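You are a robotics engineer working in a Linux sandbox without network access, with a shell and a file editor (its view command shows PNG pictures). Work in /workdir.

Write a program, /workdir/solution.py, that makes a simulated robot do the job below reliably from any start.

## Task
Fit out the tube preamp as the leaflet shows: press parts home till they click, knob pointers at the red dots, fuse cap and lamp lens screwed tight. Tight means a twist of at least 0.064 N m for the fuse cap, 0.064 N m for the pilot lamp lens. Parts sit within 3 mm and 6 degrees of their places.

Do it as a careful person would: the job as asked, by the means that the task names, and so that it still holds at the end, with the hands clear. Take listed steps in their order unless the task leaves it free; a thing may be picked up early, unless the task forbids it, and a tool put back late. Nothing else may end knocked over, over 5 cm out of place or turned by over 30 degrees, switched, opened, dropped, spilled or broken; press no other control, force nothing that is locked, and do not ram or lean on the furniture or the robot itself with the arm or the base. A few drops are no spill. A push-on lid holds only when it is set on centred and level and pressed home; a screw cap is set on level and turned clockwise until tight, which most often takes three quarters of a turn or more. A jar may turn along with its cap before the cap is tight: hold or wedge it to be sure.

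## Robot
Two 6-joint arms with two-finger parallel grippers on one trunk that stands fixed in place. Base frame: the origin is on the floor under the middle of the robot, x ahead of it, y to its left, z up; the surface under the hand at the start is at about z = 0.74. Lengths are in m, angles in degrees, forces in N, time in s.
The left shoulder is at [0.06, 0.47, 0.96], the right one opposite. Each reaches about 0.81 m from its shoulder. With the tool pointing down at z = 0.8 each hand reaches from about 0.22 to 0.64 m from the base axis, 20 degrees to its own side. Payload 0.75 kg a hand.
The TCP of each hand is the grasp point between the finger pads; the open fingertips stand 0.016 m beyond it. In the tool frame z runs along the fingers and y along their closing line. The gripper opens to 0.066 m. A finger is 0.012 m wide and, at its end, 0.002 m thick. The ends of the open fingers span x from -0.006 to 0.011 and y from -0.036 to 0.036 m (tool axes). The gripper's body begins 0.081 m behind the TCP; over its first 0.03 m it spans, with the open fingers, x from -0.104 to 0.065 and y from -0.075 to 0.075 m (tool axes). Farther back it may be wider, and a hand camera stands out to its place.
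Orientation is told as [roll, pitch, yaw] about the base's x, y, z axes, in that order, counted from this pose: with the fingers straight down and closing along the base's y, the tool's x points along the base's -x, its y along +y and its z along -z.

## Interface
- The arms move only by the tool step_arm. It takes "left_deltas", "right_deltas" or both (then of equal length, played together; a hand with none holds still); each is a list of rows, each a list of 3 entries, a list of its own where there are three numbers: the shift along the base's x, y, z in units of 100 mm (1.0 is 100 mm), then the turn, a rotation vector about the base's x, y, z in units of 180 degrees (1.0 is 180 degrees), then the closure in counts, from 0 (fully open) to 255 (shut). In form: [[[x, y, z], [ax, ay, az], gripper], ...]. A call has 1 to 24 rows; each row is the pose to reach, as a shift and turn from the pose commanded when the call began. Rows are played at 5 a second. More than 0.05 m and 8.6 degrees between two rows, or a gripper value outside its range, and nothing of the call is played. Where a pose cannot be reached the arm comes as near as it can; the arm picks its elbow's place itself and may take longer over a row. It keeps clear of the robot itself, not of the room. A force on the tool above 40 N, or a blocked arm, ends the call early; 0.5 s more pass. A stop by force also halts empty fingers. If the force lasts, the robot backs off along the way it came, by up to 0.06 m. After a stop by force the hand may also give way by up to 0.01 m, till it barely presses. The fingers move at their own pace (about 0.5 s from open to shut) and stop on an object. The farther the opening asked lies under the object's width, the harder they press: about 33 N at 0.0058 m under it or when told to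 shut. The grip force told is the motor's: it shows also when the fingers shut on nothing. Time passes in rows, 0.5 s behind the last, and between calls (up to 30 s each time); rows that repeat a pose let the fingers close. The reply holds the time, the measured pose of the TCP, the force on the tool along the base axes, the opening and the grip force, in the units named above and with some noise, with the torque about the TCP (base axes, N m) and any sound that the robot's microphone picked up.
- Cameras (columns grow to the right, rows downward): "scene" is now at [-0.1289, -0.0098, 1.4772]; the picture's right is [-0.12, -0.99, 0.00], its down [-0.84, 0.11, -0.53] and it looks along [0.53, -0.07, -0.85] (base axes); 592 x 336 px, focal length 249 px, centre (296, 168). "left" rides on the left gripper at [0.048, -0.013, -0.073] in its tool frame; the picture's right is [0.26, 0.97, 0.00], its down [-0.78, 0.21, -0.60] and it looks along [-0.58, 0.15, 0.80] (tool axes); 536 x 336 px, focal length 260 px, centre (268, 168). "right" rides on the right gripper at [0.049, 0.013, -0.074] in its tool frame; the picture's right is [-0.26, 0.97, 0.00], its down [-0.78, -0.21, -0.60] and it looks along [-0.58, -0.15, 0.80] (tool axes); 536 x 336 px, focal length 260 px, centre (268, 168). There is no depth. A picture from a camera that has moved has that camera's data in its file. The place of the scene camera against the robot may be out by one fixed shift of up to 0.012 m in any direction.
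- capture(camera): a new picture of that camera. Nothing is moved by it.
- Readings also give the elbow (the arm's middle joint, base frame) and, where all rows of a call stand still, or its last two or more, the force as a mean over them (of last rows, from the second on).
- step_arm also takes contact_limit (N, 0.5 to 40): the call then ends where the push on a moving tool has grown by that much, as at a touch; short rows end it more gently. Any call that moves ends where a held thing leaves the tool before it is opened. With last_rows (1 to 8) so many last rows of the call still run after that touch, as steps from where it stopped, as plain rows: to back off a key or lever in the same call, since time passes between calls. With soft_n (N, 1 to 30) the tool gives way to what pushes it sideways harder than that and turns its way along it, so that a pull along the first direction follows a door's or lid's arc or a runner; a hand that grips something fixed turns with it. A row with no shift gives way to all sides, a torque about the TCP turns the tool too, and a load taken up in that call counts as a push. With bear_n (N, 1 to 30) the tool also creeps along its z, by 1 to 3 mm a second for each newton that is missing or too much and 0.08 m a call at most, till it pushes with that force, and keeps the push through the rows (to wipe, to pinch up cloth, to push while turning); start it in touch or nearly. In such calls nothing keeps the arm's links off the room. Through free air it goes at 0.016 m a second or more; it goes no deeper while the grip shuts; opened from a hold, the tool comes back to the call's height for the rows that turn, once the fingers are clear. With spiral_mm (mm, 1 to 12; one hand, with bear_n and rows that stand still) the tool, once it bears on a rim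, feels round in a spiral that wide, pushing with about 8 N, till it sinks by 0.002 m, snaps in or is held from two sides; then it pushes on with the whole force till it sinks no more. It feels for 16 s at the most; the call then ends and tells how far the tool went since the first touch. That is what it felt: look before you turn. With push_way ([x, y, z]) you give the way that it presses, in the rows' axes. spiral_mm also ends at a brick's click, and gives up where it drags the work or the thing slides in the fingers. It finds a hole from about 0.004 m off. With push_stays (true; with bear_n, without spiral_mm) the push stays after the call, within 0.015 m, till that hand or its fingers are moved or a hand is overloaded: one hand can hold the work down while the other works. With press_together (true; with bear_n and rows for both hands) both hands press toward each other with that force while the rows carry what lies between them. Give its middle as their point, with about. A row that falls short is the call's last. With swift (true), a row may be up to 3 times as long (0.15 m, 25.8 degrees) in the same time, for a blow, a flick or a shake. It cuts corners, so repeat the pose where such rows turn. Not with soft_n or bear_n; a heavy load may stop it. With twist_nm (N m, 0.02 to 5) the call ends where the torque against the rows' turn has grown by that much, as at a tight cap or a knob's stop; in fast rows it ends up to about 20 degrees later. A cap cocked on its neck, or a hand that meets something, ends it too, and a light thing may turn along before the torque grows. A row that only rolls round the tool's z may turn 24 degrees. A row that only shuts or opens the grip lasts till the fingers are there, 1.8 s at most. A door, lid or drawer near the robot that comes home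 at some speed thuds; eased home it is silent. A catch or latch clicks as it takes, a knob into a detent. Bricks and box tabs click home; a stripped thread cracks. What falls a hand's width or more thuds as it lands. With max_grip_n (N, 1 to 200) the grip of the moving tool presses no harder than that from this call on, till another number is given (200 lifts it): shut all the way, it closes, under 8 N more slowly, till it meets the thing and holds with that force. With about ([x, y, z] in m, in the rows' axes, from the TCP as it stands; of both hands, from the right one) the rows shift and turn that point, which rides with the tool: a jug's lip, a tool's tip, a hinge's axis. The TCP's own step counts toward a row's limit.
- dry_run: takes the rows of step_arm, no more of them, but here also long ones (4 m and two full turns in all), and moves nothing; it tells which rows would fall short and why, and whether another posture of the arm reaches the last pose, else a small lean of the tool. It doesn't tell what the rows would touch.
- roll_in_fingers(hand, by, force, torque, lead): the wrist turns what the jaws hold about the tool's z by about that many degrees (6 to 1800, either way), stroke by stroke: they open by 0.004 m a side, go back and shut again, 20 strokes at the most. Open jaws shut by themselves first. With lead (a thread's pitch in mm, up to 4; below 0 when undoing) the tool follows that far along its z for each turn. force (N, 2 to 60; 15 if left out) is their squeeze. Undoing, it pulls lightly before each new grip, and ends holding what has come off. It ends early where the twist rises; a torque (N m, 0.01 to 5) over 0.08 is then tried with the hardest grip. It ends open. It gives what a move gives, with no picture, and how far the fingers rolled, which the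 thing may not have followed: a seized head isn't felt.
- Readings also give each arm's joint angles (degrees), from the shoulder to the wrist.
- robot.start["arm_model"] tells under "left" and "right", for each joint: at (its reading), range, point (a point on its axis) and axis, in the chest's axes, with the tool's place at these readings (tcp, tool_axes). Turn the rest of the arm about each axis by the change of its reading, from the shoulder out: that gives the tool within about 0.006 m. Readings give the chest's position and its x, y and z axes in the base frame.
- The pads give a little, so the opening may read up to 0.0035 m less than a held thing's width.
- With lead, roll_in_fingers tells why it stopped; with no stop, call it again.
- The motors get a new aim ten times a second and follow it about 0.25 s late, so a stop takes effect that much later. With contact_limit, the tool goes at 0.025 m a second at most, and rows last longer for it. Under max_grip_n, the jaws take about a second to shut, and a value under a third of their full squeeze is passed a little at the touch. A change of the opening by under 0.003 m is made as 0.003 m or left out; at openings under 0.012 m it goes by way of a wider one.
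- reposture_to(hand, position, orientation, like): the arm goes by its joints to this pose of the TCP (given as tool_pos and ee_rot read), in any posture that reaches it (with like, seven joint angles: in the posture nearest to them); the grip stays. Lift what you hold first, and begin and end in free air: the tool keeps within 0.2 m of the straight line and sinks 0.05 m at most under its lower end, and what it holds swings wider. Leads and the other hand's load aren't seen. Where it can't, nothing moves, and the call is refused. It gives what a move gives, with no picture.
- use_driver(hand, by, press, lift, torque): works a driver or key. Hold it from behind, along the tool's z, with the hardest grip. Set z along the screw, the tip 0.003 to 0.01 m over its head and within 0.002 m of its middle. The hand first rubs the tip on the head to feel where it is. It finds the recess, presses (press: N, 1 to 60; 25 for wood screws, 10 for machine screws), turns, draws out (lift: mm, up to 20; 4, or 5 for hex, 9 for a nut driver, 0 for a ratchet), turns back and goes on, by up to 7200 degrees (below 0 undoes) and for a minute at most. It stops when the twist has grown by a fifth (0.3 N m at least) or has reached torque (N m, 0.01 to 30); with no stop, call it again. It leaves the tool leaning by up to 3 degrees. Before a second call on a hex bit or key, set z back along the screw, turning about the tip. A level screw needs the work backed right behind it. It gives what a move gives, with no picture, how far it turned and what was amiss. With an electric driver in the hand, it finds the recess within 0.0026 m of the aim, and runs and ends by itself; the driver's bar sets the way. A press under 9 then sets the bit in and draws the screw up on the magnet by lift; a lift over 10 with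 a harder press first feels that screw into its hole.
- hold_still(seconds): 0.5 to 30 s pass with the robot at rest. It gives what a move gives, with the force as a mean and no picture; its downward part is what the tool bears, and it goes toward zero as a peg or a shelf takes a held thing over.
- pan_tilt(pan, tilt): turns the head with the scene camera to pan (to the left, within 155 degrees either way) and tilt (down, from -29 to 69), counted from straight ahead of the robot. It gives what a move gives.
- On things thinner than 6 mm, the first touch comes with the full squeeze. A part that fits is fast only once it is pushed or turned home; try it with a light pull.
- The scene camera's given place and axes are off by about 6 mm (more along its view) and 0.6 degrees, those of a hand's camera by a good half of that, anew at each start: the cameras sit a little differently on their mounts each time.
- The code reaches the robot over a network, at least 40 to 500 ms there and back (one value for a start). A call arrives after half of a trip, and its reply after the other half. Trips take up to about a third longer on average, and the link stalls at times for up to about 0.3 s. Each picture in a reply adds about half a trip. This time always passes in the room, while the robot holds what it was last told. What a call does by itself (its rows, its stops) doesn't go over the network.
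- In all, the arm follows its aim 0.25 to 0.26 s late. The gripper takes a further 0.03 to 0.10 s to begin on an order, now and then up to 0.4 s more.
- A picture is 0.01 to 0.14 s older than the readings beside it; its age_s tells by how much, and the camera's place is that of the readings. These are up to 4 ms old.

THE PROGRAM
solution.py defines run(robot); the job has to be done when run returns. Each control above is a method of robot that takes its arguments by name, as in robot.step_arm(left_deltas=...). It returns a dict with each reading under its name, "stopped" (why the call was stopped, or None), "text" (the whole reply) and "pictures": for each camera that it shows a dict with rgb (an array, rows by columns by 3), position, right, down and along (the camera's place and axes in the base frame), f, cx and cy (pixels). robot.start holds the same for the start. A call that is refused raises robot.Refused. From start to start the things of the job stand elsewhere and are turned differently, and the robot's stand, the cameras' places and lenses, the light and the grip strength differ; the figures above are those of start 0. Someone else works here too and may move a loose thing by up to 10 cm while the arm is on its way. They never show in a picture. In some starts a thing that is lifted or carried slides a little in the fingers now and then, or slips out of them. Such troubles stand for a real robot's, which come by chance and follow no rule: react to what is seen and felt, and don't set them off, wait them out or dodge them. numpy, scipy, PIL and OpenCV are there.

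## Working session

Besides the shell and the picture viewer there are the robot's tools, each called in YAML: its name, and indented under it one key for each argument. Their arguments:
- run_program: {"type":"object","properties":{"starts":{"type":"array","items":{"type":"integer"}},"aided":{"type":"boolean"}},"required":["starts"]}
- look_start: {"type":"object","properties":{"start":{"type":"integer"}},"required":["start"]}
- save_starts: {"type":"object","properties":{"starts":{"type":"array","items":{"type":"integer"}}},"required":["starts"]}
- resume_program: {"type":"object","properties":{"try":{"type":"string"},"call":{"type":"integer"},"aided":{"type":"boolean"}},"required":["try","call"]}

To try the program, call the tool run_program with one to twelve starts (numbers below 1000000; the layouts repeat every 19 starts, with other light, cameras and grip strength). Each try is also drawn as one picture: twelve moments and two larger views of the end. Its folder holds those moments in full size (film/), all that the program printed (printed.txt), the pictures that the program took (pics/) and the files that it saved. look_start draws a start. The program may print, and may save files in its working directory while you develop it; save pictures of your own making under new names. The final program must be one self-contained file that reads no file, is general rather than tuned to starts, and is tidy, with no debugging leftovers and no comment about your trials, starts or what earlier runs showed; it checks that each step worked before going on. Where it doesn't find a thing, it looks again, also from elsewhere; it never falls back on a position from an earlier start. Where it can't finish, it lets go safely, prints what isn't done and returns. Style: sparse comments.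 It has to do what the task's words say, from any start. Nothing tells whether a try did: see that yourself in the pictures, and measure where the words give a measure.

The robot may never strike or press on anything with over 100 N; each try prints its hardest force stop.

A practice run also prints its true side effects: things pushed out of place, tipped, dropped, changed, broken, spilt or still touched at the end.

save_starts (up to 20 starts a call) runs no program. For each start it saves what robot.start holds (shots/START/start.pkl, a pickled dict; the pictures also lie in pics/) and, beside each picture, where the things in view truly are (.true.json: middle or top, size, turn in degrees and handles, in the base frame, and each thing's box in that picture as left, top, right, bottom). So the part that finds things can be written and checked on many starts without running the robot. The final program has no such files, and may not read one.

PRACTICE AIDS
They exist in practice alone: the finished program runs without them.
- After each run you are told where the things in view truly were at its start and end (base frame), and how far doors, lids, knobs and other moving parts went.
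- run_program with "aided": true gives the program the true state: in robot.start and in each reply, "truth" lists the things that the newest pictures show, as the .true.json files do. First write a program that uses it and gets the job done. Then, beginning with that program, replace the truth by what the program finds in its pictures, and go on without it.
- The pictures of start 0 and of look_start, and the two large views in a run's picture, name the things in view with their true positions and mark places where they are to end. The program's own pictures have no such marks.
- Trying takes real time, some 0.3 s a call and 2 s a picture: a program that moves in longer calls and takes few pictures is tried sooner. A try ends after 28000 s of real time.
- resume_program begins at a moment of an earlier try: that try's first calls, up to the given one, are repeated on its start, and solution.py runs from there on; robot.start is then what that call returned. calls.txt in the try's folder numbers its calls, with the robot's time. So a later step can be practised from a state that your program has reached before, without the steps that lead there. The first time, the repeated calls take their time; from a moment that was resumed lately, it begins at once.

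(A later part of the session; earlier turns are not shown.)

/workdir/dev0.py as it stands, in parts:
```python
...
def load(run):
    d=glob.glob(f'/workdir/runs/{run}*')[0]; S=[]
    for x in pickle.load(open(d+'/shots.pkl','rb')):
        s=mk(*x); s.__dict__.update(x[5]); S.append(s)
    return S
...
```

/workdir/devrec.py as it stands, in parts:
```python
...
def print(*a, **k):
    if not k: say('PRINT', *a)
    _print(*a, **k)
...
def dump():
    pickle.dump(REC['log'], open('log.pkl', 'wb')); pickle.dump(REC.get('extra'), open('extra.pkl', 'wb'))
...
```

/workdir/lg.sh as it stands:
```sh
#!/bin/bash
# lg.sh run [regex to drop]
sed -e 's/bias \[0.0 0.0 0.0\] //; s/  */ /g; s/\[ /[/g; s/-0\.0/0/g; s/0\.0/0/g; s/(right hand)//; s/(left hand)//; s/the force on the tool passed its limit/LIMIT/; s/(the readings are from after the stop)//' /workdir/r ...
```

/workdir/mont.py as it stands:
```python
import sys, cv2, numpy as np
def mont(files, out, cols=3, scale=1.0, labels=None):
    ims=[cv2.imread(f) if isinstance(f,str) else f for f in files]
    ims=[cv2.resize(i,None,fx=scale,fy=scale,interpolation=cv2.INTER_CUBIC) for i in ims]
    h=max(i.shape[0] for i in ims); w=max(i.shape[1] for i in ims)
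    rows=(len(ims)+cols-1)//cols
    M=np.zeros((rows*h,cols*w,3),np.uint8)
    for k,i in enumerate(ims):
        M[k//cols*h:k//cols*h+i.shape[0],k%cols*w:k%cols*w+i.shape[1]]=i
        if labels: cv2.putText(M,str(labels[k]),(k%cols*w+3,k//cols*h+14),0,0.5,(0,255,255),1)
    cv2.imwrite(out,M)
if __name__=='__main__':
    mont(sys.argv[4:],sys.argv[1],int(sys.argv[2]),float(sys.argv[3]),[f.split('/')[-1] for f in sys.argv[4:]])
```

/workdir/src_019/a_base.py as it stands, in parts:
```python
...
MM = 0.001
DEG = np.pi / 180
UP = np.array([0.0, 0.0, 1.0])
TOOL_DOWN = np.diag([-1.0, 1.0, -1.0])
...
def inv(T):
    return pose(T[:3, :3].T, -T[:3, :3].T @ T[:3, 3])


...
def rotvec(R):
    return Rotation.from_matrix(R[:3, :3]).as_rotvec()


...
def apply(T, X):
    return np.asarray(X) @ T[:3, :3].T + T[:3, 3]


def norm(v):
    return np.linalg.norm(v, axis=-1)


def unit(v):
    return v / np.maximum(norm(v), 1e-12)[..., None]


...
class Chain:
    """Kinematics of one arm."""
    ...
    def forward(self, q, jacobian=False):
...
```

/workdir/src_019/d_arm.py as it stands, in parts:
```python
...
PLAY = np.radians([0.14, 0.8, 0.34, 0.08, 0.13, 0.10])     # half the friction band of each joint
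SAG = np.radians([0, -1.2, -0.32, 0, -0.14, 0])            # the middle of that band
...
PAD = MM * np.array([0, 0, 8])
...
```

```bash
cd /workdir && ./lg.sh 019_start14 "found|wall|stock" 140 | grep -A4 'heading'; ./lg.sh 019_start12 "found|wall|stock" 140 | grep -m2 width;  for s in 13 15 16 17 18; do echo "== $s"; ./lg.sh 019_start$s "found|wall|width|stock|screw start|locate|push|:high|load|goal|entered|pressed" 110 | sed 's/ FUSE:/:/; s/ POWER:/:/; s/ F \[.*//; s/| err.*//' | awk '/stroke/{printf "%s ", $4; next}/ from /{sub(/.*from /,""); printf "%s -> ", $0; next}/lowered/{sub(/.*lowered /,""); print; next}{print}'; done
```

```text
 135 lens POWER:screw heading 108 tilt 4
 135 lens POWER:screw start [3.1 2.3 0.3]
 144 lens POWER:screw width 0
 146 lens POWER:screw PRINT POWER: a lamp lens was not between the fingers
 257 fuse FUSE: move right [-49 -336 -19] h20 t0 [-58 -131 44] h44 t0
 128 fuse FUSE:shut width 16.9
 155 fuse FUSE:shut width 4.9
== 13
 0 : start 13 [11, 14, 15]
 135 fuse:at grasp error [1.2 1.5 -0.3]
[-1.2 -2.1 22.0] -> [3.3 4.0 8.0] tilt 1.2
[4.0 5.6 23.7] -> [0.7 -1.1 7.6] tilt 1.2
[0.5 -3.9 20.1] -> [2.5 1.4 8.1] tilt 0.9
[2.4 3.0 23.4] -> [-0.1 -1.6 8.1] tilt 0.2
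[0.6 -3.3 21.2] -> [2.3 3.3 8.6] tilt 0.7
[-0.5 2.5 21.8] -> [3.6 1.6 8.3] tilt 0.5
[4.5 2.1 21.8] -> [2.6 2.7 8.3] tilt 0.7
[2.9 0.6 22.9] -> [-2.0 -0.8 8.0] tilt 0
[-5.1 0.5 22.9] -> [1.8 1.4 8.7] tilt 0.7
[4.8 0.4 22.5] -> [3.2 2.4 8.4] tilt 0.3
[0.7 0.1 23.0] -> [2.9 3.2 8.4] tilt 0.1
[3.1 6.2 22.8] -> [0.2 -1.3 8.4] tilt 0.2
[2.0 -5.2 22.6] -> [1.9 2.9 8.7] tilt 1.0
[-2.6 3.9 22.1] -> [3.2 0.3 8.4] tilt 0.4
[6.4 1.4 22.6] -> [2.8 3.5 8.2] tilt 0.6
[2.2 0.7 26.0] -> [-1.6 0.1 8.0] tilt 0.4
[-0.4 0.6 23.9] -> [2.4 1.0 3.5] tilt 0.6
 246 fuse: move right [-183 -149 -31] h50 t0 [-58 -131 44] h43 t0
 251 fuse:at grasp error [1.0 2.3 2.6]
 256 fuse:at grasp error [1.1 1.2 1.2]
[0.3 -2.5 24.4] -> [3.3 3.2 9.2] tilt 1.5
[2.5 2.7 21.3] -> [3.2 2.1 9.2] tilt 0.5
[2.4 0.5 19.6] -> [1.7 1.0 9.3] tilt 0.5
[0.4 2.2 21.2] -> [-0.2 -0.1 1.4] tilt 0
 288 fuse:after inspect 0.71 [0 0.4 -0.1 0.1 0.1 0] 
 297 fuse:press touch [0.1 -0.8 1.7] [-4.8 -5.1 3.4]
 306 fuse:after inspect 0.71 [-0.3 -0.3 1.7 0.2 -0.1 0] 
 306 fuse:after DONE latched False sits True
 306 knob GAIN1: relay right [-50 -213 -27] h50 t4 [-185 -50 -39] h50 t4
 316 knob GAIN1:at grasp error [-1.5 -1.7 -1.3]
[1.2 0.9 25.1] -> [0.4 0.5 4.7] tilt 0.2
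 340 knob GAIN1: move left [-185 -49 -39] h-50 t0 [-62 128 26] h-51 t0
 346 knob GAIN1:at grasp error [1.3 -2.4 1.4]
 350 knob GAIN1:at grasp error [-0.3 -0.8 0.1]
[-1.0 2.3 20.9] -> [2.8 -2.6 11.5] tilt 1.3
 365 knob GAIN1:down nudged [2.8 -2.7 9.5]
[2.4 -3.4 24.6] -> [1.0 -1.0 5.6] tilt 0.4
 377 knob GAIN1:down >> heard: snap
 379 knob GAIN1:after inspect 0.84 [-0.1 0.1 -0.6 0.1 0.3 -4.5] 
 382 knob GAIN1:after DONE latched True sits True
 391 knob LEVEL1: relay right [-49 -275 -27] h50 t0 [-185 -50 -39] h51 t0
 397 knob LEVEL1:at grasp error [3.3 1.5 0.2]
 402 knob LEVEL1:at grasp error [2.1 1.0 1.2]
[-0.5 -0.3 20.8] -> [0.6 0.1 3.5] tilt 0
 427 knob LEVEL1: move left [-184 -50 -39] h-50 t0 [-62 78 26] h-52 t0
 434 knob LEVEL1:at grasp error [1.8 -1.3 1.5]
[-0.3 0.8 21.2] -> [0.1 -0.2 2.5] tilt 0.2
 450 knob LEVEL1:down >> heard: snap
 452 knob LEVEL1:after inspect 0.74 [0.1 -0.2 -1.2 0.3 0.1 0.1] 
 455 knob LEVEL1:after DONE latched True sits True
== 15
 0 : start 15 [0, 1, 3, 7]
 113 recti RECTIF:at grasp error [-2.3 0.7 -3.5]
 117 recti RECTIF:at grasp error [-1.3 -0.6 1.7]
[-1.7 0.8 17.8] -> [-0.7 0.5 4.3] tilt 0.3
 136 recti RECTIF:down >> heard: snap
 138 recti RECTIF:after inspect 0.86 [-0.5 0.6 -0.2 0.5 0.2 0] 
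 142 recti RECTIF:after DONE latched True sits True
 142 trans INPUT2: move left [87 307 -4] h-30 t20 [60 51 40] h-30 t20
 150 trans INPUT2:at grasp error [0.3 -1.8 2.1]
[-1.0 -0.5 18.4] -> [0.3 -1.0 4.0] tilt 0.4
 170 trans INPUT2:down >> heard: snap
 172 trans INPUT2:after inspect 0.81 [-1.0 -0.1 0.8 0 0.4 0] 
 176 trans INPUT2:after DONE latched True sits True
 176 tube V4: move left [-42 300 -8] h-10 t16 [0 -21 36] h-42 t16
 185 tube V4:at grasp error [0.5 -0.1 3.5]
 189 tube V4:at grasp error [0.1 1.1 0.9]
[-2.3 0.7 19.2] -> [0.3 -0.8 4.1] tilt 0.7
 209 tube V4:down >> heard: snap
 211 tube V4:after inspect 0.85 [0.1 0.3 0.3 0.1 0.4 0] 
 215 tube V4:after DONE latched True sits True
 279 shiel V4:at grasp error [0.3 0.7 -2.1]
[-3.4 1.1 22.6] -> [2.0 0.7 4.8] tilt 0.3
 307 shiel V4: move left [-184 -47 -18] h-60 t20 [0 -20 70] h-42 t20
 314 shiel V4:at grasp error [-2.2 3.9 -1.3]
 318 shiel V4:at grasp error [-0.2 -0.4 -0.1]
[-1.5 1.1 46.6] -> [2.0 -0.7 0.8] tilt 0.7
 337 shiel V4:after inspect 0.71 [-0.3 0.6 1.3 0.2 0.4 0] 
 346 shiel V4:press touch [2.2 -1.5 3.0] [1.5 -1.2 3.7]
 350 shiel V4:press >> heard: snap
 355 shiel V4:after inspect 0.70 [-0.4 0.5 1.9 -0.3 -0.2 0] 
 355 shiel V4:after DONE latched True sits True
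== 16
 0 : start 16 [11, 3, 7, 16]
 127 fuse:at grasp error [-2.1 -1.0 -3.4]
 131 fuse:at grasp error [0.6 0.5 0.9]
[-2.1 -1.5 22.9] -> [2.4 2.3 9.1] tilt 1.3
[1.6 2.8 18.3] -> [3.8 2.4 8.6] tilt 0.9
[2.7 1.3 20] -> [2.9 3.1 8.2] tilt 0.3
[2.1 4.5 23.3] -> [0.1 0.3 0.9] tilt 1.9
 159 fuse:after inspect 0.71 [-0.5 -0.7 1.2 0.4 0 0] 
 167 fuse:press touch [0.2 -0.8 1.1] [-6.7 -7.8 4.9]
 176 fuse:after inspect 0.71 [-0.3 -0.5 1.5 0.3 -0.3 0] 
 176 fuse:after DONE latched False sits True
 180 tube V4: move left [-44 301 -8] h-20 t20 [0 -20 36] h-43 t20
 186 tube V4:at grasp error [-2.1 0.1 -0.8]
[-3.6 1.7 13.6] -> [0.8 -1.2 3.5] tilt 0.7
 202 tube V4:down >> heard: snap
 205 tube V4:after inspect 0.88 [0.2 0 -0.1 0 0.4 0] 
 208 tube V4:after DONE latched True sits True
 222 shiel V4: relay right [87 -276 -6] h40 t8 [-186 -51 -18] h59 t8
 228 shiel V4:at grasp error [-1.1 -0.1 -1.9]
[-1.1 1.1 22.7] -> [1.7 0 4.2] tilt 0.4
 254 shiel V4: move left [-185 -47 -19] h-60 t24 [0 -20 69] h-43 t24
 261 shiel V4:at grasp error [-1.0 0.1 0.4]
[-0.5 1.5 46.2] -> [-0.3 0.8 -2.9] tilt 0.3
 279 shiel V4:after inspect 0.68 [-0.3 0 1.4 -0.1 0.4 0] 
 287 shiel V4:press touch [1.7 -1.1 1.2] [-15.9 15.2 0.6]
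 290 shiel V4:press >> heard: snap
 295 shiel V4:after inspect 0.63 [-0.3 0.3 -0.1 0.5 0.4 0] 
 295 shiel V4:after DONE latched True sits True
 300 knob GAIN2: move right [-51 -217 -28] h50 t28 [-64 17 25] h50 t28
 306 knob GAIN2:at grasp error [0.7 0 -0.8]
[-2.0 -2.1 20.6] -> [0.3 0.2 2.5] tilt 0.5
 323 knob GAIN2:down >> heard: snap
 326 knob GAIN2:after inspect 0.84 [-0.2 -0.3 -0.2 -0.1 0 -0.6] 
 328 knob GAIN2:after DONE latched True sits True
== 17
 0 : start 17 [11, 13]
 126 fuse:at grasp error [-0.2 -1.1 -0.7]
[-2.2 -0.2 21.5] -> [3.2 3.0 8.9] tilt 1.3
[3.7 4.0 20] -> [0 0 -0.3] tilt 0.9
 145 fuse:after inspect 0.81 [-0.2 -0.5 0.2 0.4 0.1 0] 
 153 fuse:press touch [0.4 -0.5 0.2] [5.0 5.6 6.9]
 161 fuse:after inspect 0.71 [0.2 0.3 -0.5 0 -0.1 0] 
 161 fuse:after DONE latched False sits True
 161 cap: move right [16 -334 -27] h20 t0 [-58 -131 37] h42 t0
 168 cap:at grasp error [0.7 -1.6 1.1]
[-1.4 1.5 33.8] -> [-0.2 0.1 2.7] tilt 0.4
 184 cap:after inspect 0.86 [-0.7 -0.5 3.1 0 0.1 0] 
 184 cap:screw heading 102 tilt 0
01 01 0.10 06 05 05 0.11 02 0.14 0.14  314 cap:screw inspect 0.62 [-0.4 0.6 0.3 -0.5 0 0] 
 316 cap:screw DONE latched False sits True
== 18
 0 : start 18 [11, 17, 4]
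 114 fuse:at grasp error [-0.2 -0.7 -0.3]
[0.9 -1.7 22.6] -> [1.1 1.2 11.0] tilt 0.6
[-0.4 -0.2 20.5] -> [5.2 5.5 11.1] tilt 1.2
[5.4 4.9 25.0] -> [2.5 2.7 10.2] tilt 0.5
[1.3 3.6 24.1] -> [-1.0 0.1 -1.1] tilt 0.2
 138 fuse:after inspect 0.76 [0 -0.3 0.1 0.2 -0.3 0] 
 144 fuse:press touch [-2.9 -2.7 0.8] [7.4 6.0 11.7]
 152 fuse:after inspect 0.71 [-0.5 -0.4 1.9 0.2 -0.4 0] 
 152 fuse:after DONE latched False sits True
 152 knob LEVEL2: move right [-50 -278 -27] h40 t20 [-64 -32 26] h41 t20
 160 knob LEVEL2:at grasp error [2.6 0.1 3.1]
 164 knob LEVEL2:at grasp error [1.7 0.5 2.4]
[-1.2 -0.7 21.5] -> [1.5 2.3 10.7] tilt 1.0
 176 knob LEVEL2:down nudged [0.6 1.0 4.2]
 179 knob LEVEL2:down >> heard: snap
 181 knob LEVEL2:after inspect 0.74 [0.2 0.1 -0.7 0.2 0 -3.7] 
 183 knob LEVEL2:after DONE latched True sits True
 187 tube V3: move left [-42 301 -8] h-20 t12 [1 29 36] h-39 t12
 192 tube V3:at grasp error [-1.0 -1.7 -0.1]
[-1.1 -0.3 19.7] -> [0.8 -0.4 2.7] tilt 0.5
 206 tube V3:down >> heard: snap
 208 tube V3:after inspect 0.88 [0.1 -0.1 0 0.1 0.2 0] 
 211 tube V3:after DONE latched True sits True
```

```bash
cd /workdir && cat > t5.py <<'F'
from dev0 import *
np.set_printoptions(precision=2,floatmode='fixed')
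for run in ('019_start11','019_start14'):
    L=pickle.load(open('runs/'+run+'/log.pkl','rb'))
    for a,l in zip(L,L[1:]):
        if l['tag'].endswith(':down') and len(l['aims'])>5:
            print(run[-2:],l['tag'][:4],int(l['t']),'prev aim-q',(a['aims'][-1]-a['q'])[1:5:1][[0,1,3]]/DEG,'drag',a['drag'][[1,2,4]],'| moved',(l['q']-l['q0'])[[1,2,4]]/DEG,'aim-q',(l['aims'][-1]-l['q'])[[0,1,2,3,4]]/DEG,'el aim0-q0 %.2f'%((l['aims'][0]-l['q0'])[2]/DEG))
F
python3 t5.py
```

```text
11 fuse 128 prev aim-q [ 0.15 -1.76  0.67] drag [ 1.00 -1.00  1.00] | moved [ 2.04 -1.29 -1.57] aim-q [ 0.21  0.14 -0.31  0.01 -0.35] el aim0-q0 -1.60
11 fuse 132 prev aim-q [-2.34 -0.74  0.13] drag [-1.00 -1.00  1.00] | moved [ 1.53 -1.00  0.98] aim-q [ 0.17  0.11  0.18 -0.04 -0.76] el aim0-q0 -0.82
11 fuse 136 prev aim-q [-2.25 -0.62  0.06] drag [-1.00 -1.00  1.00] | moved [ 1.24  0.21 -1.06] aim-q [ 0.14  0.74 -1.01  0.04  0.04] el aim0-q0 -0.80
11 fuse 141 prev aim-q [-2.59  0.46 -0.67] drag [-1.00  1.00 -1.00] | moved [ 1.35  0.95 -1.91] aim-q [-0.25 -0.01 -0.69  0.13  0.43] el aim0-q0 0.26
11 lens 182 prev aim-q [-0.32 -0.27  0.02] drag [ 1.00  1.00 -1.00] | moved [ 2.37 -0.20 -1.79] aim-q [ 0.10 -0.10 -0.40  0.10 -0.19] el aim0-q0 -0.60
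14 lens 132 prev aim-q [-0.50 -0.65 -0.31] drag [ 1.00  1.00 -1.00] | moved [ 1.93 -0.09 -3.01] aim-q [-0.13  0.00 -0.84  0.13  0.47] el aim0-q0 -0.92
14 fuse 270 prev aim-q [ 0.05 -1.78  0.80] drag [ 1.00 -1.00  1.00] | moved [ 2.05 -1.36 -1.15] aim-q [ 0.13 -0.09 -0.04  0.04 -0.46] el aim0-q0 -1.40
14 fuse 274 prev aim-q [-2.29 -0.05 -0.48] drag [-1.00 -1.00  1.00] | moved [1.62 0.08 0.39] aim-q [ 0.15  0.49  0.15 -0.00 -0.79] el aim0-q0 0.23
14 fuse 279 prev aim-q [-2.20 -0.14 -0.13] drag [-1.00  1.00 -1.00] | moved [ 2.00 -0.06 -1.93] aim-q [-0.14 -0.25 -0.29  0.18  0.06] el aim0-q0 -0.35
```

```bash
cd /workdir && ./lg.sh 019_start13 "found|wall|width|stock" 150 | awk '$1>=346 && $1<=382' | sed 's/knob GAIN1//; s/bias [^|]*//'; ./lg.sh 019_start18 "found|wall|width|stock" 150 | awk '$1>=160 && $1<=183' | sed 's/knob LEVEL2//; s/bias [^|]*//'; ./lg.sh 019_start13 | grep 'fuse.*load' | sed 's/.*moved//' | head -24 | awk '{printf "%s%s", $0, (NR%2? "   ":"\n")}' | sed 's/yaw [0-9-]* //g'
```

```text
 346 :at locate 0.35 0.77 [0 0.1 -0.2] yaw 1 | err [-0.7 0.7 1.4] yaw 1 tilt 0
 346 :at grasp error [1.3 -2.4 1.4]
 350 :at locate 0.34 0.83 [0 0 0.4] yaw 0 | err [-0.7 0.7 1.8] yaw 1 tilt 0
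 350 :at grasp error [-0.3 -0.8 0.1]
 353 :shut load 0.85 moved [0 0 0] tilt 0 yaw -1 | err [-0.8 0.4 0.8] yaw 0 tilt 0
 360 :high load 0.69 moved [0 0 0] tilt 0 yaw 1 | err [-0.1 0.3 1.4] yaw 0 tilt 0
 360 :down from [-1.0 2.3 20.9]
 364 :down lowered [2.8 -2.6 11.5] tilt 1.3 F [-12.0 8.6 14.2]
 365 :down nudged [2.8 -2.7 9.5] F [-5.7 3.8 7.4]
 367 :high load 0.50 moved [0 0 0] tilt 1 yaw -0 | err [0.3 -0.4 0.1] yaw -4 tilt 10
 367 :down from [2.4 -3.4 24.6]
 371 :down lowered [1.0 -1.0 5.6] tilt 0.4 F [-5.9 4.6 9.5]
 371 :down load 0.53 moved [0 0 0] tilt 0 yaw -0 | err [-0.1 -0.4 -0.3] yaw -4 tilt 11
 371 :down entered [0.8 -1.4 3.2] F [-5.9 4.6 9.5]
 374 :down push 8 [-60.9 127.0 28.1] [1.8 -1.6 14.0]
 375 :down push 14 [-60.9 127.1 27.9] [2.1 -2.6 22.1]
 377 :down >> heard: snap
 377 :down push 19 [-61.6 128.5 22.3] [5.5 -4.2 23.1]
 379 :after inspect 0.84 [-0.1 0.1 -0.6 0.1 0.3 -4.5] | err [0 0.1 -0.1] yaw -5 tilt 0
 382 :after DONE latched True sits True
 160 :at locate 0.46 0.89 [-0.2 0 0.4] yaw 0 | err [3.0 -0.5 0.4] yaw 0 tilt 0
 160 :at grasp error [2.6 0.1 3.1]
 164 :at locate 0.49 0.89 [-0.1 0 0.1] yaw 0 | err [2.9 -0.5 0.5] yaw 0 tilt 0
 164 :at grasp error [1.7 0.5 2.4]
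 165 :shut load 0.83 moved [0 0 0] tilt 0 yaw 1 | err [3.0 -0.7 0.6] yaw -1 tilt 0
 172 :high load 0.75 moved [0 0 0] tilt 1 yaw -1 | err [0.3 0.1 0] yaw -2 tilt 1
 172 :down from [-1.2 -0.7 21.5]
 175 :down lowered [1.5 2.3 10.7] tilt 1.0 F [-12.4 -15.2 10.5]
 176 :down nudged [0.6 1.0 4.2] F [5.3 5.9 5.2]
 176 :down load 0.70 moved [0 0 0] tilt 0 yaw -5 | err [0.4 0.8 -0.5] yaw -3 tilt 7
 176 :down entered [0.9 0.9 4.0] F [5.3 5.9 5.2]
 178 :down push 8 [-62.4 -30.3 27.3] [-1.1 -0.6 10.3]
 179 :down >> heard: snap
 179 :down push 14 [-62.7 -30.4 25.0] [11.1 11.9 20.8]
 181 :after inspect 0.74 [0.2 0.1 -0.7 0.2 0 -3.7] | err [0.7 -1.1 -0.2] yaw -4 tilt 0
 183 :after DONE latched True sits True
 [-0.3 1.4 0.4] tilt 1 | err [1.0 1.0 -0.7] tilt 1    [0 0 0] tilt 1 bias [0.2 -0.6 0.2] | err [0.6 -0.2 -1.0] tilt 1
 [0 0 0] tilt 1 bias [0.3 -0.4 -0.2] | err [0.8 0.4 -1.3] tilt 2    [0 0 0] tilt 2 bias [0.1 -0.8 0.3] | err [-0.1 0 -0.9] tilt 1
 [0 0 0] tilt 1 bias [0.3 -0.7 0.3] | err [0.1 -0.5 -0.6] tilt 1    [0 0 0] tilt 0 bias [-0.1 -1.0 0.7] | err [0.5 0 -0.8] tilt 2
 [0 0 0] tilt 1 bias [0.3 -0.6 0.3] | err [0.4 0 -1.2] tilt 3    [0 0 0] tilt 0 bias [-0.1 -0.8 0.5] | err [0.1 -0.2 -0.2] tilt 2
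 [0 0 0] tilt 1 bias [0.2 -0.8 0.2] | err [0.4 0.1 -1.1] tilt 1    [0 0 0] tilt 0 bias [0 -0.8 0.8] | err [0.4 0.1 -1.1] tilt 2
 [0 0 0] tilt 1 bias [0.1 -1.0 0.5] | err [0.2 -0.4 -0.5] tilt 3    [0 0 0] tilt 0 bias [-0.1 -0.9 0.4] | err [0.4 -0.2 -1.0] tilt 2
 [0 0 0] tilt 0 bias [0 -1.0 0.5] | err [0.7 -0.6 -1.2] tilt 2    [0 0 0] tilt 0 bias [0 -1.2 0.7] | err [0.2 -0.2 -0.4] tilt 2
 [0 0 0] tilt 1 bias [0 -0.7 0.5] | err [0.3 0.2 -0.9] tilt 2    [0 0 0] tilt 0 bias [-0.1 -0.9 0.4] | err [0 -0.4 -0.4] tilt 2
 [0 0 0] tilt 0 bias [0.2 -0.6 0.2] | err [0.1 -0.1 -1.0] tilt 1    [0 0 0] tilt 0 bias [0.1 -0.9 0.6] | err [0.1 -0.5 -1.0] tilt 2
 [0 0 0] tilt 0 | err [0.6 -0.5 -1.1] tilt 2    [0 0 0] tilt 0 bias [-0.2 0.3 0] | err [-0.5 0.1 -0.5] tilt 1
 [0 0 0] tilt 1 bias [-0.1 -0.9 0.5] | err [-0.9 -0.6 0.4] tilt 1    [0 0 0] tilt 1 bias [0 -0.9 0.3] | err [-0.8 -0.6 0.3] tilt 1
 [0 0 0] tilt 0 bias [0 -0.8 0.5] | err [-0.6 -0.8 0.6] tilt 0    [0 0 0] tilt 1 bias [0 -0.7 0.5] | err [-0.9 -0.4 0.2] tilt 1
```

```bash
cd /workdir && cat > t10.py <<'F'
from dev0 import *
st=pickle.load(open('shots/11/start.pkl','rb')); K={s:Chain(st,s) for s in('left','right')}
D=[]
for run in sorted(glob.glob('runs/019*')):
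    L=pickle.load(open(run+'/log.pkl','rb')); last={}
    for l in L:
        p=last.get(l['side']); last[l['side']]=l
        if len(l['aims'])<3 or len(l['aims'])>24 or any(k in l['tag'] for k in('down','screw','press','after','shut')): continue
        if np.abs(l['aims'][-1]-l['aims'][0]).max()<1*DEG: continue
        D.append((l['side'],l['aims'],l['q'],l['drag'],l['tag'],run))
pickle.dump(D,open('D.pkl','wb')); print(len(D))
E=[];C={}
def add(n,v): C.setdefault(n,[]).append(v)
for side,aims,q,drag,tag,run in D:
    T=K[side].forward(aims[-1]); M=K[side].forward(q+SAG+PLAY*drag)
    E.append(np.r_[(M-T)[:3,3]/MM,rotvec(M@inv(T))/DEG]); R=T[:3,:3]
    for nm,B in(('raw',np.eye(3)),('down',TOOL_DOWN)):
        r=Rotation.from_matrix(R@B)
        for st_ in(.5,1,2): add(f'eul{st_}{nm}',(Rotation.from_euler('xyz',np.round(r.as_euler('xyz',degrees=True)/st_)*st_,degrees=True)*r.inv()).as_rotvec()/DEG)
        for st_ in(.005,.01,.02):
            add(f'quat{st_}{nm}',(Rotation.from_quat(np.round(r.as_quat()/st_)*st_)*r.inv()).as_rotvec()/DEG)
            add(f'mat{st_}{nm}',(Rotation.from_matrix(np.round(r.as_matrix()/st_)*st_)*r.inv()).as_rotvec()/DEG)
            add(f'rv{st_}{nm}',(Rotation.from_rotvec(np.round(r.as_rotvec()/st_)*st_)*r.inv()).as_rotvec()/DEG)
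    for k in (2,3): add('step%d'%k,rotvec(K[side].forward(aims[-k])@inv(T))/DEG)
E=np.array(E); print(E.mean(0),E.std(0), np.percentile(np.abs(E-np.median(E,0)),[50,90],axis=0))
for n,v in C.items():
    v=np.array(v); c=[np.corrcoef(v[:,i],E[:,3+i])[0,1] for i in range(3)]
    if max(np.abs(c))>.12: print(n,np.array(c))
F
python3 t10.py
```

```text
377
[-0.19  0.04 -0.15 -0.02 -0.11 -0.02] [0.82 0.84 2.52 0.23 0.32 0.16] [[0.55 0.56 1.32 0.14 0.18 0.1 ]
 [1.32 1.35 4.57 0.39 0.56 0.25]]
rv0.02down [-0.08  0.02 -0.14]
step2 [0.24 0.19 0.4 ]
step3 [0.28 0.23 0.4 ]
```

```bash
cd /workdir && cat > t11.py <<'F'
from dev0 import *
import sys
st=pickle.load(open('shots/11/start.pkl','rb')); K={s:Chain(st,s) for s in('left','right')}
X=[];Y=[];Z=[]
for run in sorted(glob.glob('runs/%s*'%sys.argv[1])):
    L=pickle.load(open(run+'/log.pkl','rb')); last={}
    for l in L:
        p=last.get(l['side']); last[l['side']]=l
        A=l['aims']
        if len(A)<3 or np.ptp(A[:,2])>1e-9 or np.ptp(A[:,1])<.5*DEG or not l['tag'].endswith(('at','screw')): continue
        tgt=A[-1]-p['trim']-PLAY*l['drag']; tgt[2]=l['q0'][2]
        T=K[l['side']].forward(tgt); M=K[l['side']].forward(l['q']); e=(apply(M,PAD*2)-apply(T,PAD*2))/MM
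        r=unit((T[:3,3]-K[l['side']].points[0])*[1,1,0]); t=np.cross(UP,r)
        Y.append([e@r,e@t,e[2],*((l['q']-tgt)/DEG)]); X.append([1,(A[0,2]-l['q0'][2])/DEG+.32,p['drag'][2],l['drag'][0],l['drag'][3],l['drag'][4],(tgt-l['q0'])[4]/DEG]); Z.append(l['q'][2]/DEG)
X,Y,Z=map(np.array,(X,Y,Z)); print(len(X),'cols: radial tang z | joints'); print('mean',Y.mean(0)); print('std ',Y.std(0))
b=np.linalg.lstsq(X,Y,rcond=None)[0]
for n,r in zip('const elbow-aim prevdrag base fore wrist wristmove'.split(),b): print('%-10s'%n,r)
R=Y-X@b; print('res ',R.std(0)); 
for lo,hi in((0,45),(45,65),(65,150)): m=(Z>lo)&(Z<hi); print(lo,m.sum(),Y[m].std(0)[:3],R[m].std(0)[:3],R[m].mean(0)[:3])
F
python3 t11.py 019
```

```text
44 cols: radial tang z | joints
mean [ 0.35 -0.26  0.61 -0.01 -0.11  0.07 -0.01 -0.11 -0.04]
std  [1.94 0.72 2.73 0.1  0.27 0.29 0.15 0.32 0.22]
const      [ 0.03 -0.28  0.74 -0.03 -0.13  0.1  -0.   -0.05 -0.06]
elbow-aim  [-3.98 -0.24 -3.45 -0.07  0.04  0.62  0.04  0.1  -0.17]
prevdrag   [ 0.24 -0.12  0.73  0.01 -0.09  0.03 -0.02 -0.07 -0.  ]
base       [ 0.17 -0.2   0.49  0.04 -0.04 -0.01 -0.06  0.    0.1 ]
fore       [-0.2  -0.14 -0.34 -0.    0.03  0.03  0.04 -0.01 -0.  ]
wrist      [-0.03  0.28 -0.74  0.03  0.13 -0.1   0.    0.05  0.06]
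wristmove  [ 0.   -0.1   0.3  -0.01 -0.04  0.02  0.    0.   -0.01]
res  [1.39 0.68 2.35 0.08 0.25 0.19 0.12 0.31 0.18]
0 4 [1.84 0.93 5.34] [1.43 0.8  4.73] [ 0.3  -0.01  1.07]
45 12 [2.18 0.55 3.1 ] [1.25 0.52 2.29] [-0.46  0.01 -0.79]
65 28 [1.79 0.75 1.85] [1.39 0.71 1.66] [ 0.16 -0.    0.19]
```

```bash
cd /workdir && cat > t12.py <<'F'
from dev0 import *
st=pickle.load(open('shots/11/start.pkl','rb')); K={s:Chain(st,s) for s in('left','right')}
R=[]
for run in sorted(glob.glob('runs/01[5-9]*')):
    try: L=pickle.load(open(run+'/log.pkl','rb'))
    except Exception: continue
    for l in L:
        A=l['aims']
        if len(A)<3 or len(A)>24 or any(k in l['tag'] for k in('down','press','after','shut','set')) or ('screw' in l['tag'] and l['w']<.023) or np.ptp(A[:,2])<1e-9: continue
        if np.abs(A[-1]-A[-2]).max()<1e-9: continue
        s=l['side']; T,J=K[s].forward(A[-1],True); r=unit((T[:3,3]-K[s].points[0])*[1,1,0]); Jp=np.array([r,np.cross(UP,r),UP])@J[:3]
        R.append(dict(run=run,side=s,d=(A[-1]-l['q'])/DEG,step=(A[-1]-A[-2])/DEG,step2=(A[-1]-A[-3])/DEG,J=Jp*DEG/MM,q=l['q']/DEG,tag=l['tag']))
d=np.array([r['d'] for r in R]); s=np.array([r['step'] for r in R]); s2=np.array([r['step2'] for r in R]); J=np.array([r['J'] for r in R]); q=np.array([r['q'] for r in R])
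print(len(R))
same=np.sign(s)==np.sign(s2)
for lo,hi in((0,.1),(.1,.2),(.2,.4),(.4,.8),(.8,99)):
    o='%.1f-%.1f '%(lo,hi)
    for j in range(6):
        m=(np.abs(s[:,j])>=lo)&(np.abs(s[:,j])<hi)&same[:,j]; x=np.c_[np.ones(m.sum()),np.sign(s[m,j])]; b=np.linalg.lstsq(x,d[m,j],rcond=None)[0]
        o+='| %3d %.2f %.2f s%.2f '%(m.sum(),*b,(d[m,j]-x@b).std())
    print(o)
for th in (0,.1,.2,.3,.5):
    m=(np.abs(s[:,[1,2,4]])>th).all(1)&same[:,[1,2,4]].all(1)
    e=np.zeros((m.sum(),6))
    for j in range(6):
        x=np.c_[np.ones(m.sum()),np.sign(s[m,j])]; e[:,j]=d[m,j]-x@np.linalg.lstsq(x,d[m,j],rcond=None)[0]
    p=np.einsum('nij,nj->ni',J[m],e); print(th,m.sum(),'tcp',p.std(0),'joints',e.std(0))
F
python3 t12.py
```

```text
906
0.0-0.1 | 503 0.00 0.07 s0.12 | 264 -1.26 0.81 s0.37 | 264 -0.44 0.28 s0.30 | 700 0.02 0.04 s0.14 | 261 -0.06 0.08 s0.22 | 379 0.02 0.04 s0.22 
0.1-0.2 | 211 -0.03 0.17 s0.10 | 242 -1.32 0.80 s0.32 | 229 -0.40 0.26 s0.46 |  24 0.07 0.19 s0.20 | 194 -0.05 0.14 s0.29 |  83 -0.05 0.11 s0.23 
0.2-0.4 | 172 -0.01 0.17 s0.13 | 207 -1.17 0.73 s0.42 | 178 -0.46 0.27 s0.64 |  34 0.03 0.21 s0.23 | 290 -0.06 0.20 s0.36 |  83 0.04 0.10 s0.22 
0.4-0.8 |  11 0.06 0.17 s0.13 | 150 -0.84 0.57 s0.23 | 189 -0.41 0.51 s0.46 | 143 0.05 0.28 s0.21 | 117 -0.04 0.26 s0.35 | 258 -0.01 0.25 s0.21 
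0.8-99.0 |   0 0.00 0.00 snan |  40 -1.31 1.20 s0.37 |  44 -0.96 0.60 s0.64 |   0 0.00 0.00 snan |  42 0.17 0.50 s0.42 |  98 -0.13 0.13 s0.15 
0 899 tcp [1.07 1.09 3.39] joints [0.13 0.4  0.51 0.18 0.34 0.24]
0.1 376 tcp [0.97 1.04 2.76] joints [0.12 0.41 0.52 0.17 0.35 0.2 ]
0.2 153 tcp [0.96 0.98 2.52] joints [0.12 0.42 0.6  0.13 0.4  0.18]
0.3 81 tcp [0.92 0.89 1.86] joints [0.11 0.33 0.6  0.12 0.41 0.19]
0.5 40 tcp [0.52 0.75 0.68] joints [0.08 0.35 0.65 0.11 0.43 0.16]
numpy/_core/_methods.py:222: RuntimeWarning: Degrees of freedom <= 0 for slice
  ret = _var(a, axis=axis, dtype=dtype, out=out, ddof=ddof,
numpy/_core/_methods.py:180: RuntimeWarning: invalid value encountered in divide
  arrmean = um.true_divide(arrmean, div, out=arrmean,
numpy/_core/_methods.py:214: RuntimeWarning: invalid value encountered in scalar divide
  ret = ret.dtype.type(ret / rcount)
```

```bash
cd /workdir && cat > ikfit.py <<'F'
from dev0 import *
st=pickle.load(open('shots/11/start.pkl','rb')); K={s:Chain(st,s) for s in('left','right')}
def data(pat='01[5-9]*',n=14):
    R=[]
    for run in sorted(glob.glob('runs/'+pat)):
        try: L=pickle.load(open(run+'/log.pkl','rb'))
        except Exception: continue
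        last={}
        for l in L:
            A=l['aims']; s=l['side']; p=last.get(s); last[s]=l
            if p is None or len(A)<2 or len(A)>24 or any(k in l['tag'] for k in('down','press','after','shut','set','lift')) or ('screw' in l['tag'] and l['w']<.023): continue
            if np.abs(p['q']-l['q0']).max()>.3*DEG or np.abs(p['aims'][-1]-p['q']).max()>3*DEG or np.abs(A[-1]-p['aims'][-1]).max()<1e-6: continue
            if run<'runs/019' and np.abs(A[-1]-A[-2]).max()<1e-9: continue
            P_=p['aims']; full=np.r_[P_,A]; k0=len(P_)-1
            if len(full)<n: k0+=n-len(full); full=np.r_[[full[0]]*(n-len(full)),full]
            k0-=len(full)-n; full=full[-n:]
            R.append((full,k0,l['q0'],l['q'],K[s].forward(A[-1],True)[1],s=='left'))
    return [np.array(x) for x in zip(*R)]
A,K0,Q0,Q,J,LEFT=data()
def ik(w,lam,tp,tr,N,hold=0,joint=False):
    Jw=J*np.r_[1,1,1,w,w,w][:,None]; G=Jw.transpose(0,2,1)@np.linalg.inv(Jw@Jw.transpose(0,2,1)+lam**2*np.eye(6))@Jw
    x=np.zeros((len(A),6)); out=[A[:,0]]
    for k in range(1,A.shape[1]):
        for h in range(2+hold*(k==A.shape[1]-1)):
            if h<2: x=x-(A[:,k]-A[:,k-1])/2
            for it in range(N):
                e=(J@x[...,None])[...,0]; go=(norm(e[:,:3])>tp)|(norm(e[:,3:])>tr)
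                if not go.any(): break
                x=x-go[:,None]*(G@x[...,None])[...,0]
        out.append(A[:,k]+x)
    return np.stack(out,1)
def settle(T,sag,play):
    q=T[:,0]-sag
    for k in range(T.shape[1]):
        q=np.where((K0==k)[:,None],Q0,np.clip(q,T[:,k]-sag-play,T[:,k]-sag+play))
    return q
def score(T,sag=SAG,play=PLAY):
    e=(settle(T,sag,play)-Q)/DEG; e-=np.median(e,0); return np.abs(e).mean(0)
if __name__=='__main__':
    print(len(A),'base',score(A)); rng=np.random.default_rng(int(sys.argv[1])); res=[]; import time; t=time.time()
    while time.time()-t<150:
        p=(np.exp(rng.uniform(np.log(.05),0)),np.exp(rng.uniform(np.log(.01),np.log(.3))),np.exp(rng.uniform(np.log(.2e-3),np.log(4e-3))),np.exp(rng.uniform(np.log(.002),np.log(.04))),int(rng.choice([1,2,3,5,10,30])),int(rng.choice([0,5])))
        s=score(ik(*p)); res.append((s.sum(),p,s))
    for r in sorted(res,key=lambda r:r[0])[:10]: print('%.3f'%r[0],'w %.2f lam %.3f tp %.4f tr %.4f N %d hold %d'%r[1],r[2])
    print(len(res))
F
(python3 ikfit.py 1 > /tmp/o1 &  python3 ikfit.py 2 > /tmp/o2; wait); cat /tmp/o1 /tmp/o2
```

```text
Traceback (most recent call last):
  File "/workdir/ikfit.py", line 19, in <module>
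    A,K0,Q0,Q,J,LEFT=data()
                     ~~~~^^
  File "/workdir/ikfit.py", line 10, in data
    A=l['aims']; s=l['side']; p=last.get(s); last[s]=l
                   ~^^^^^^^^
KeyError: 'side'
Traceback (most recent call last):
  File "/workdir/ikfit.py", line 19, in <module>
    A,K0,Q0,Q,J,LEFT=data()
                     ~~~~^^
  File "/workdir/ikfit.py", line 10, in data
    A=l['aims']; s=l['side']; p=last.get(s); last[s]=l
                   ~^^^^^^^^
KeyError: 'side'
```

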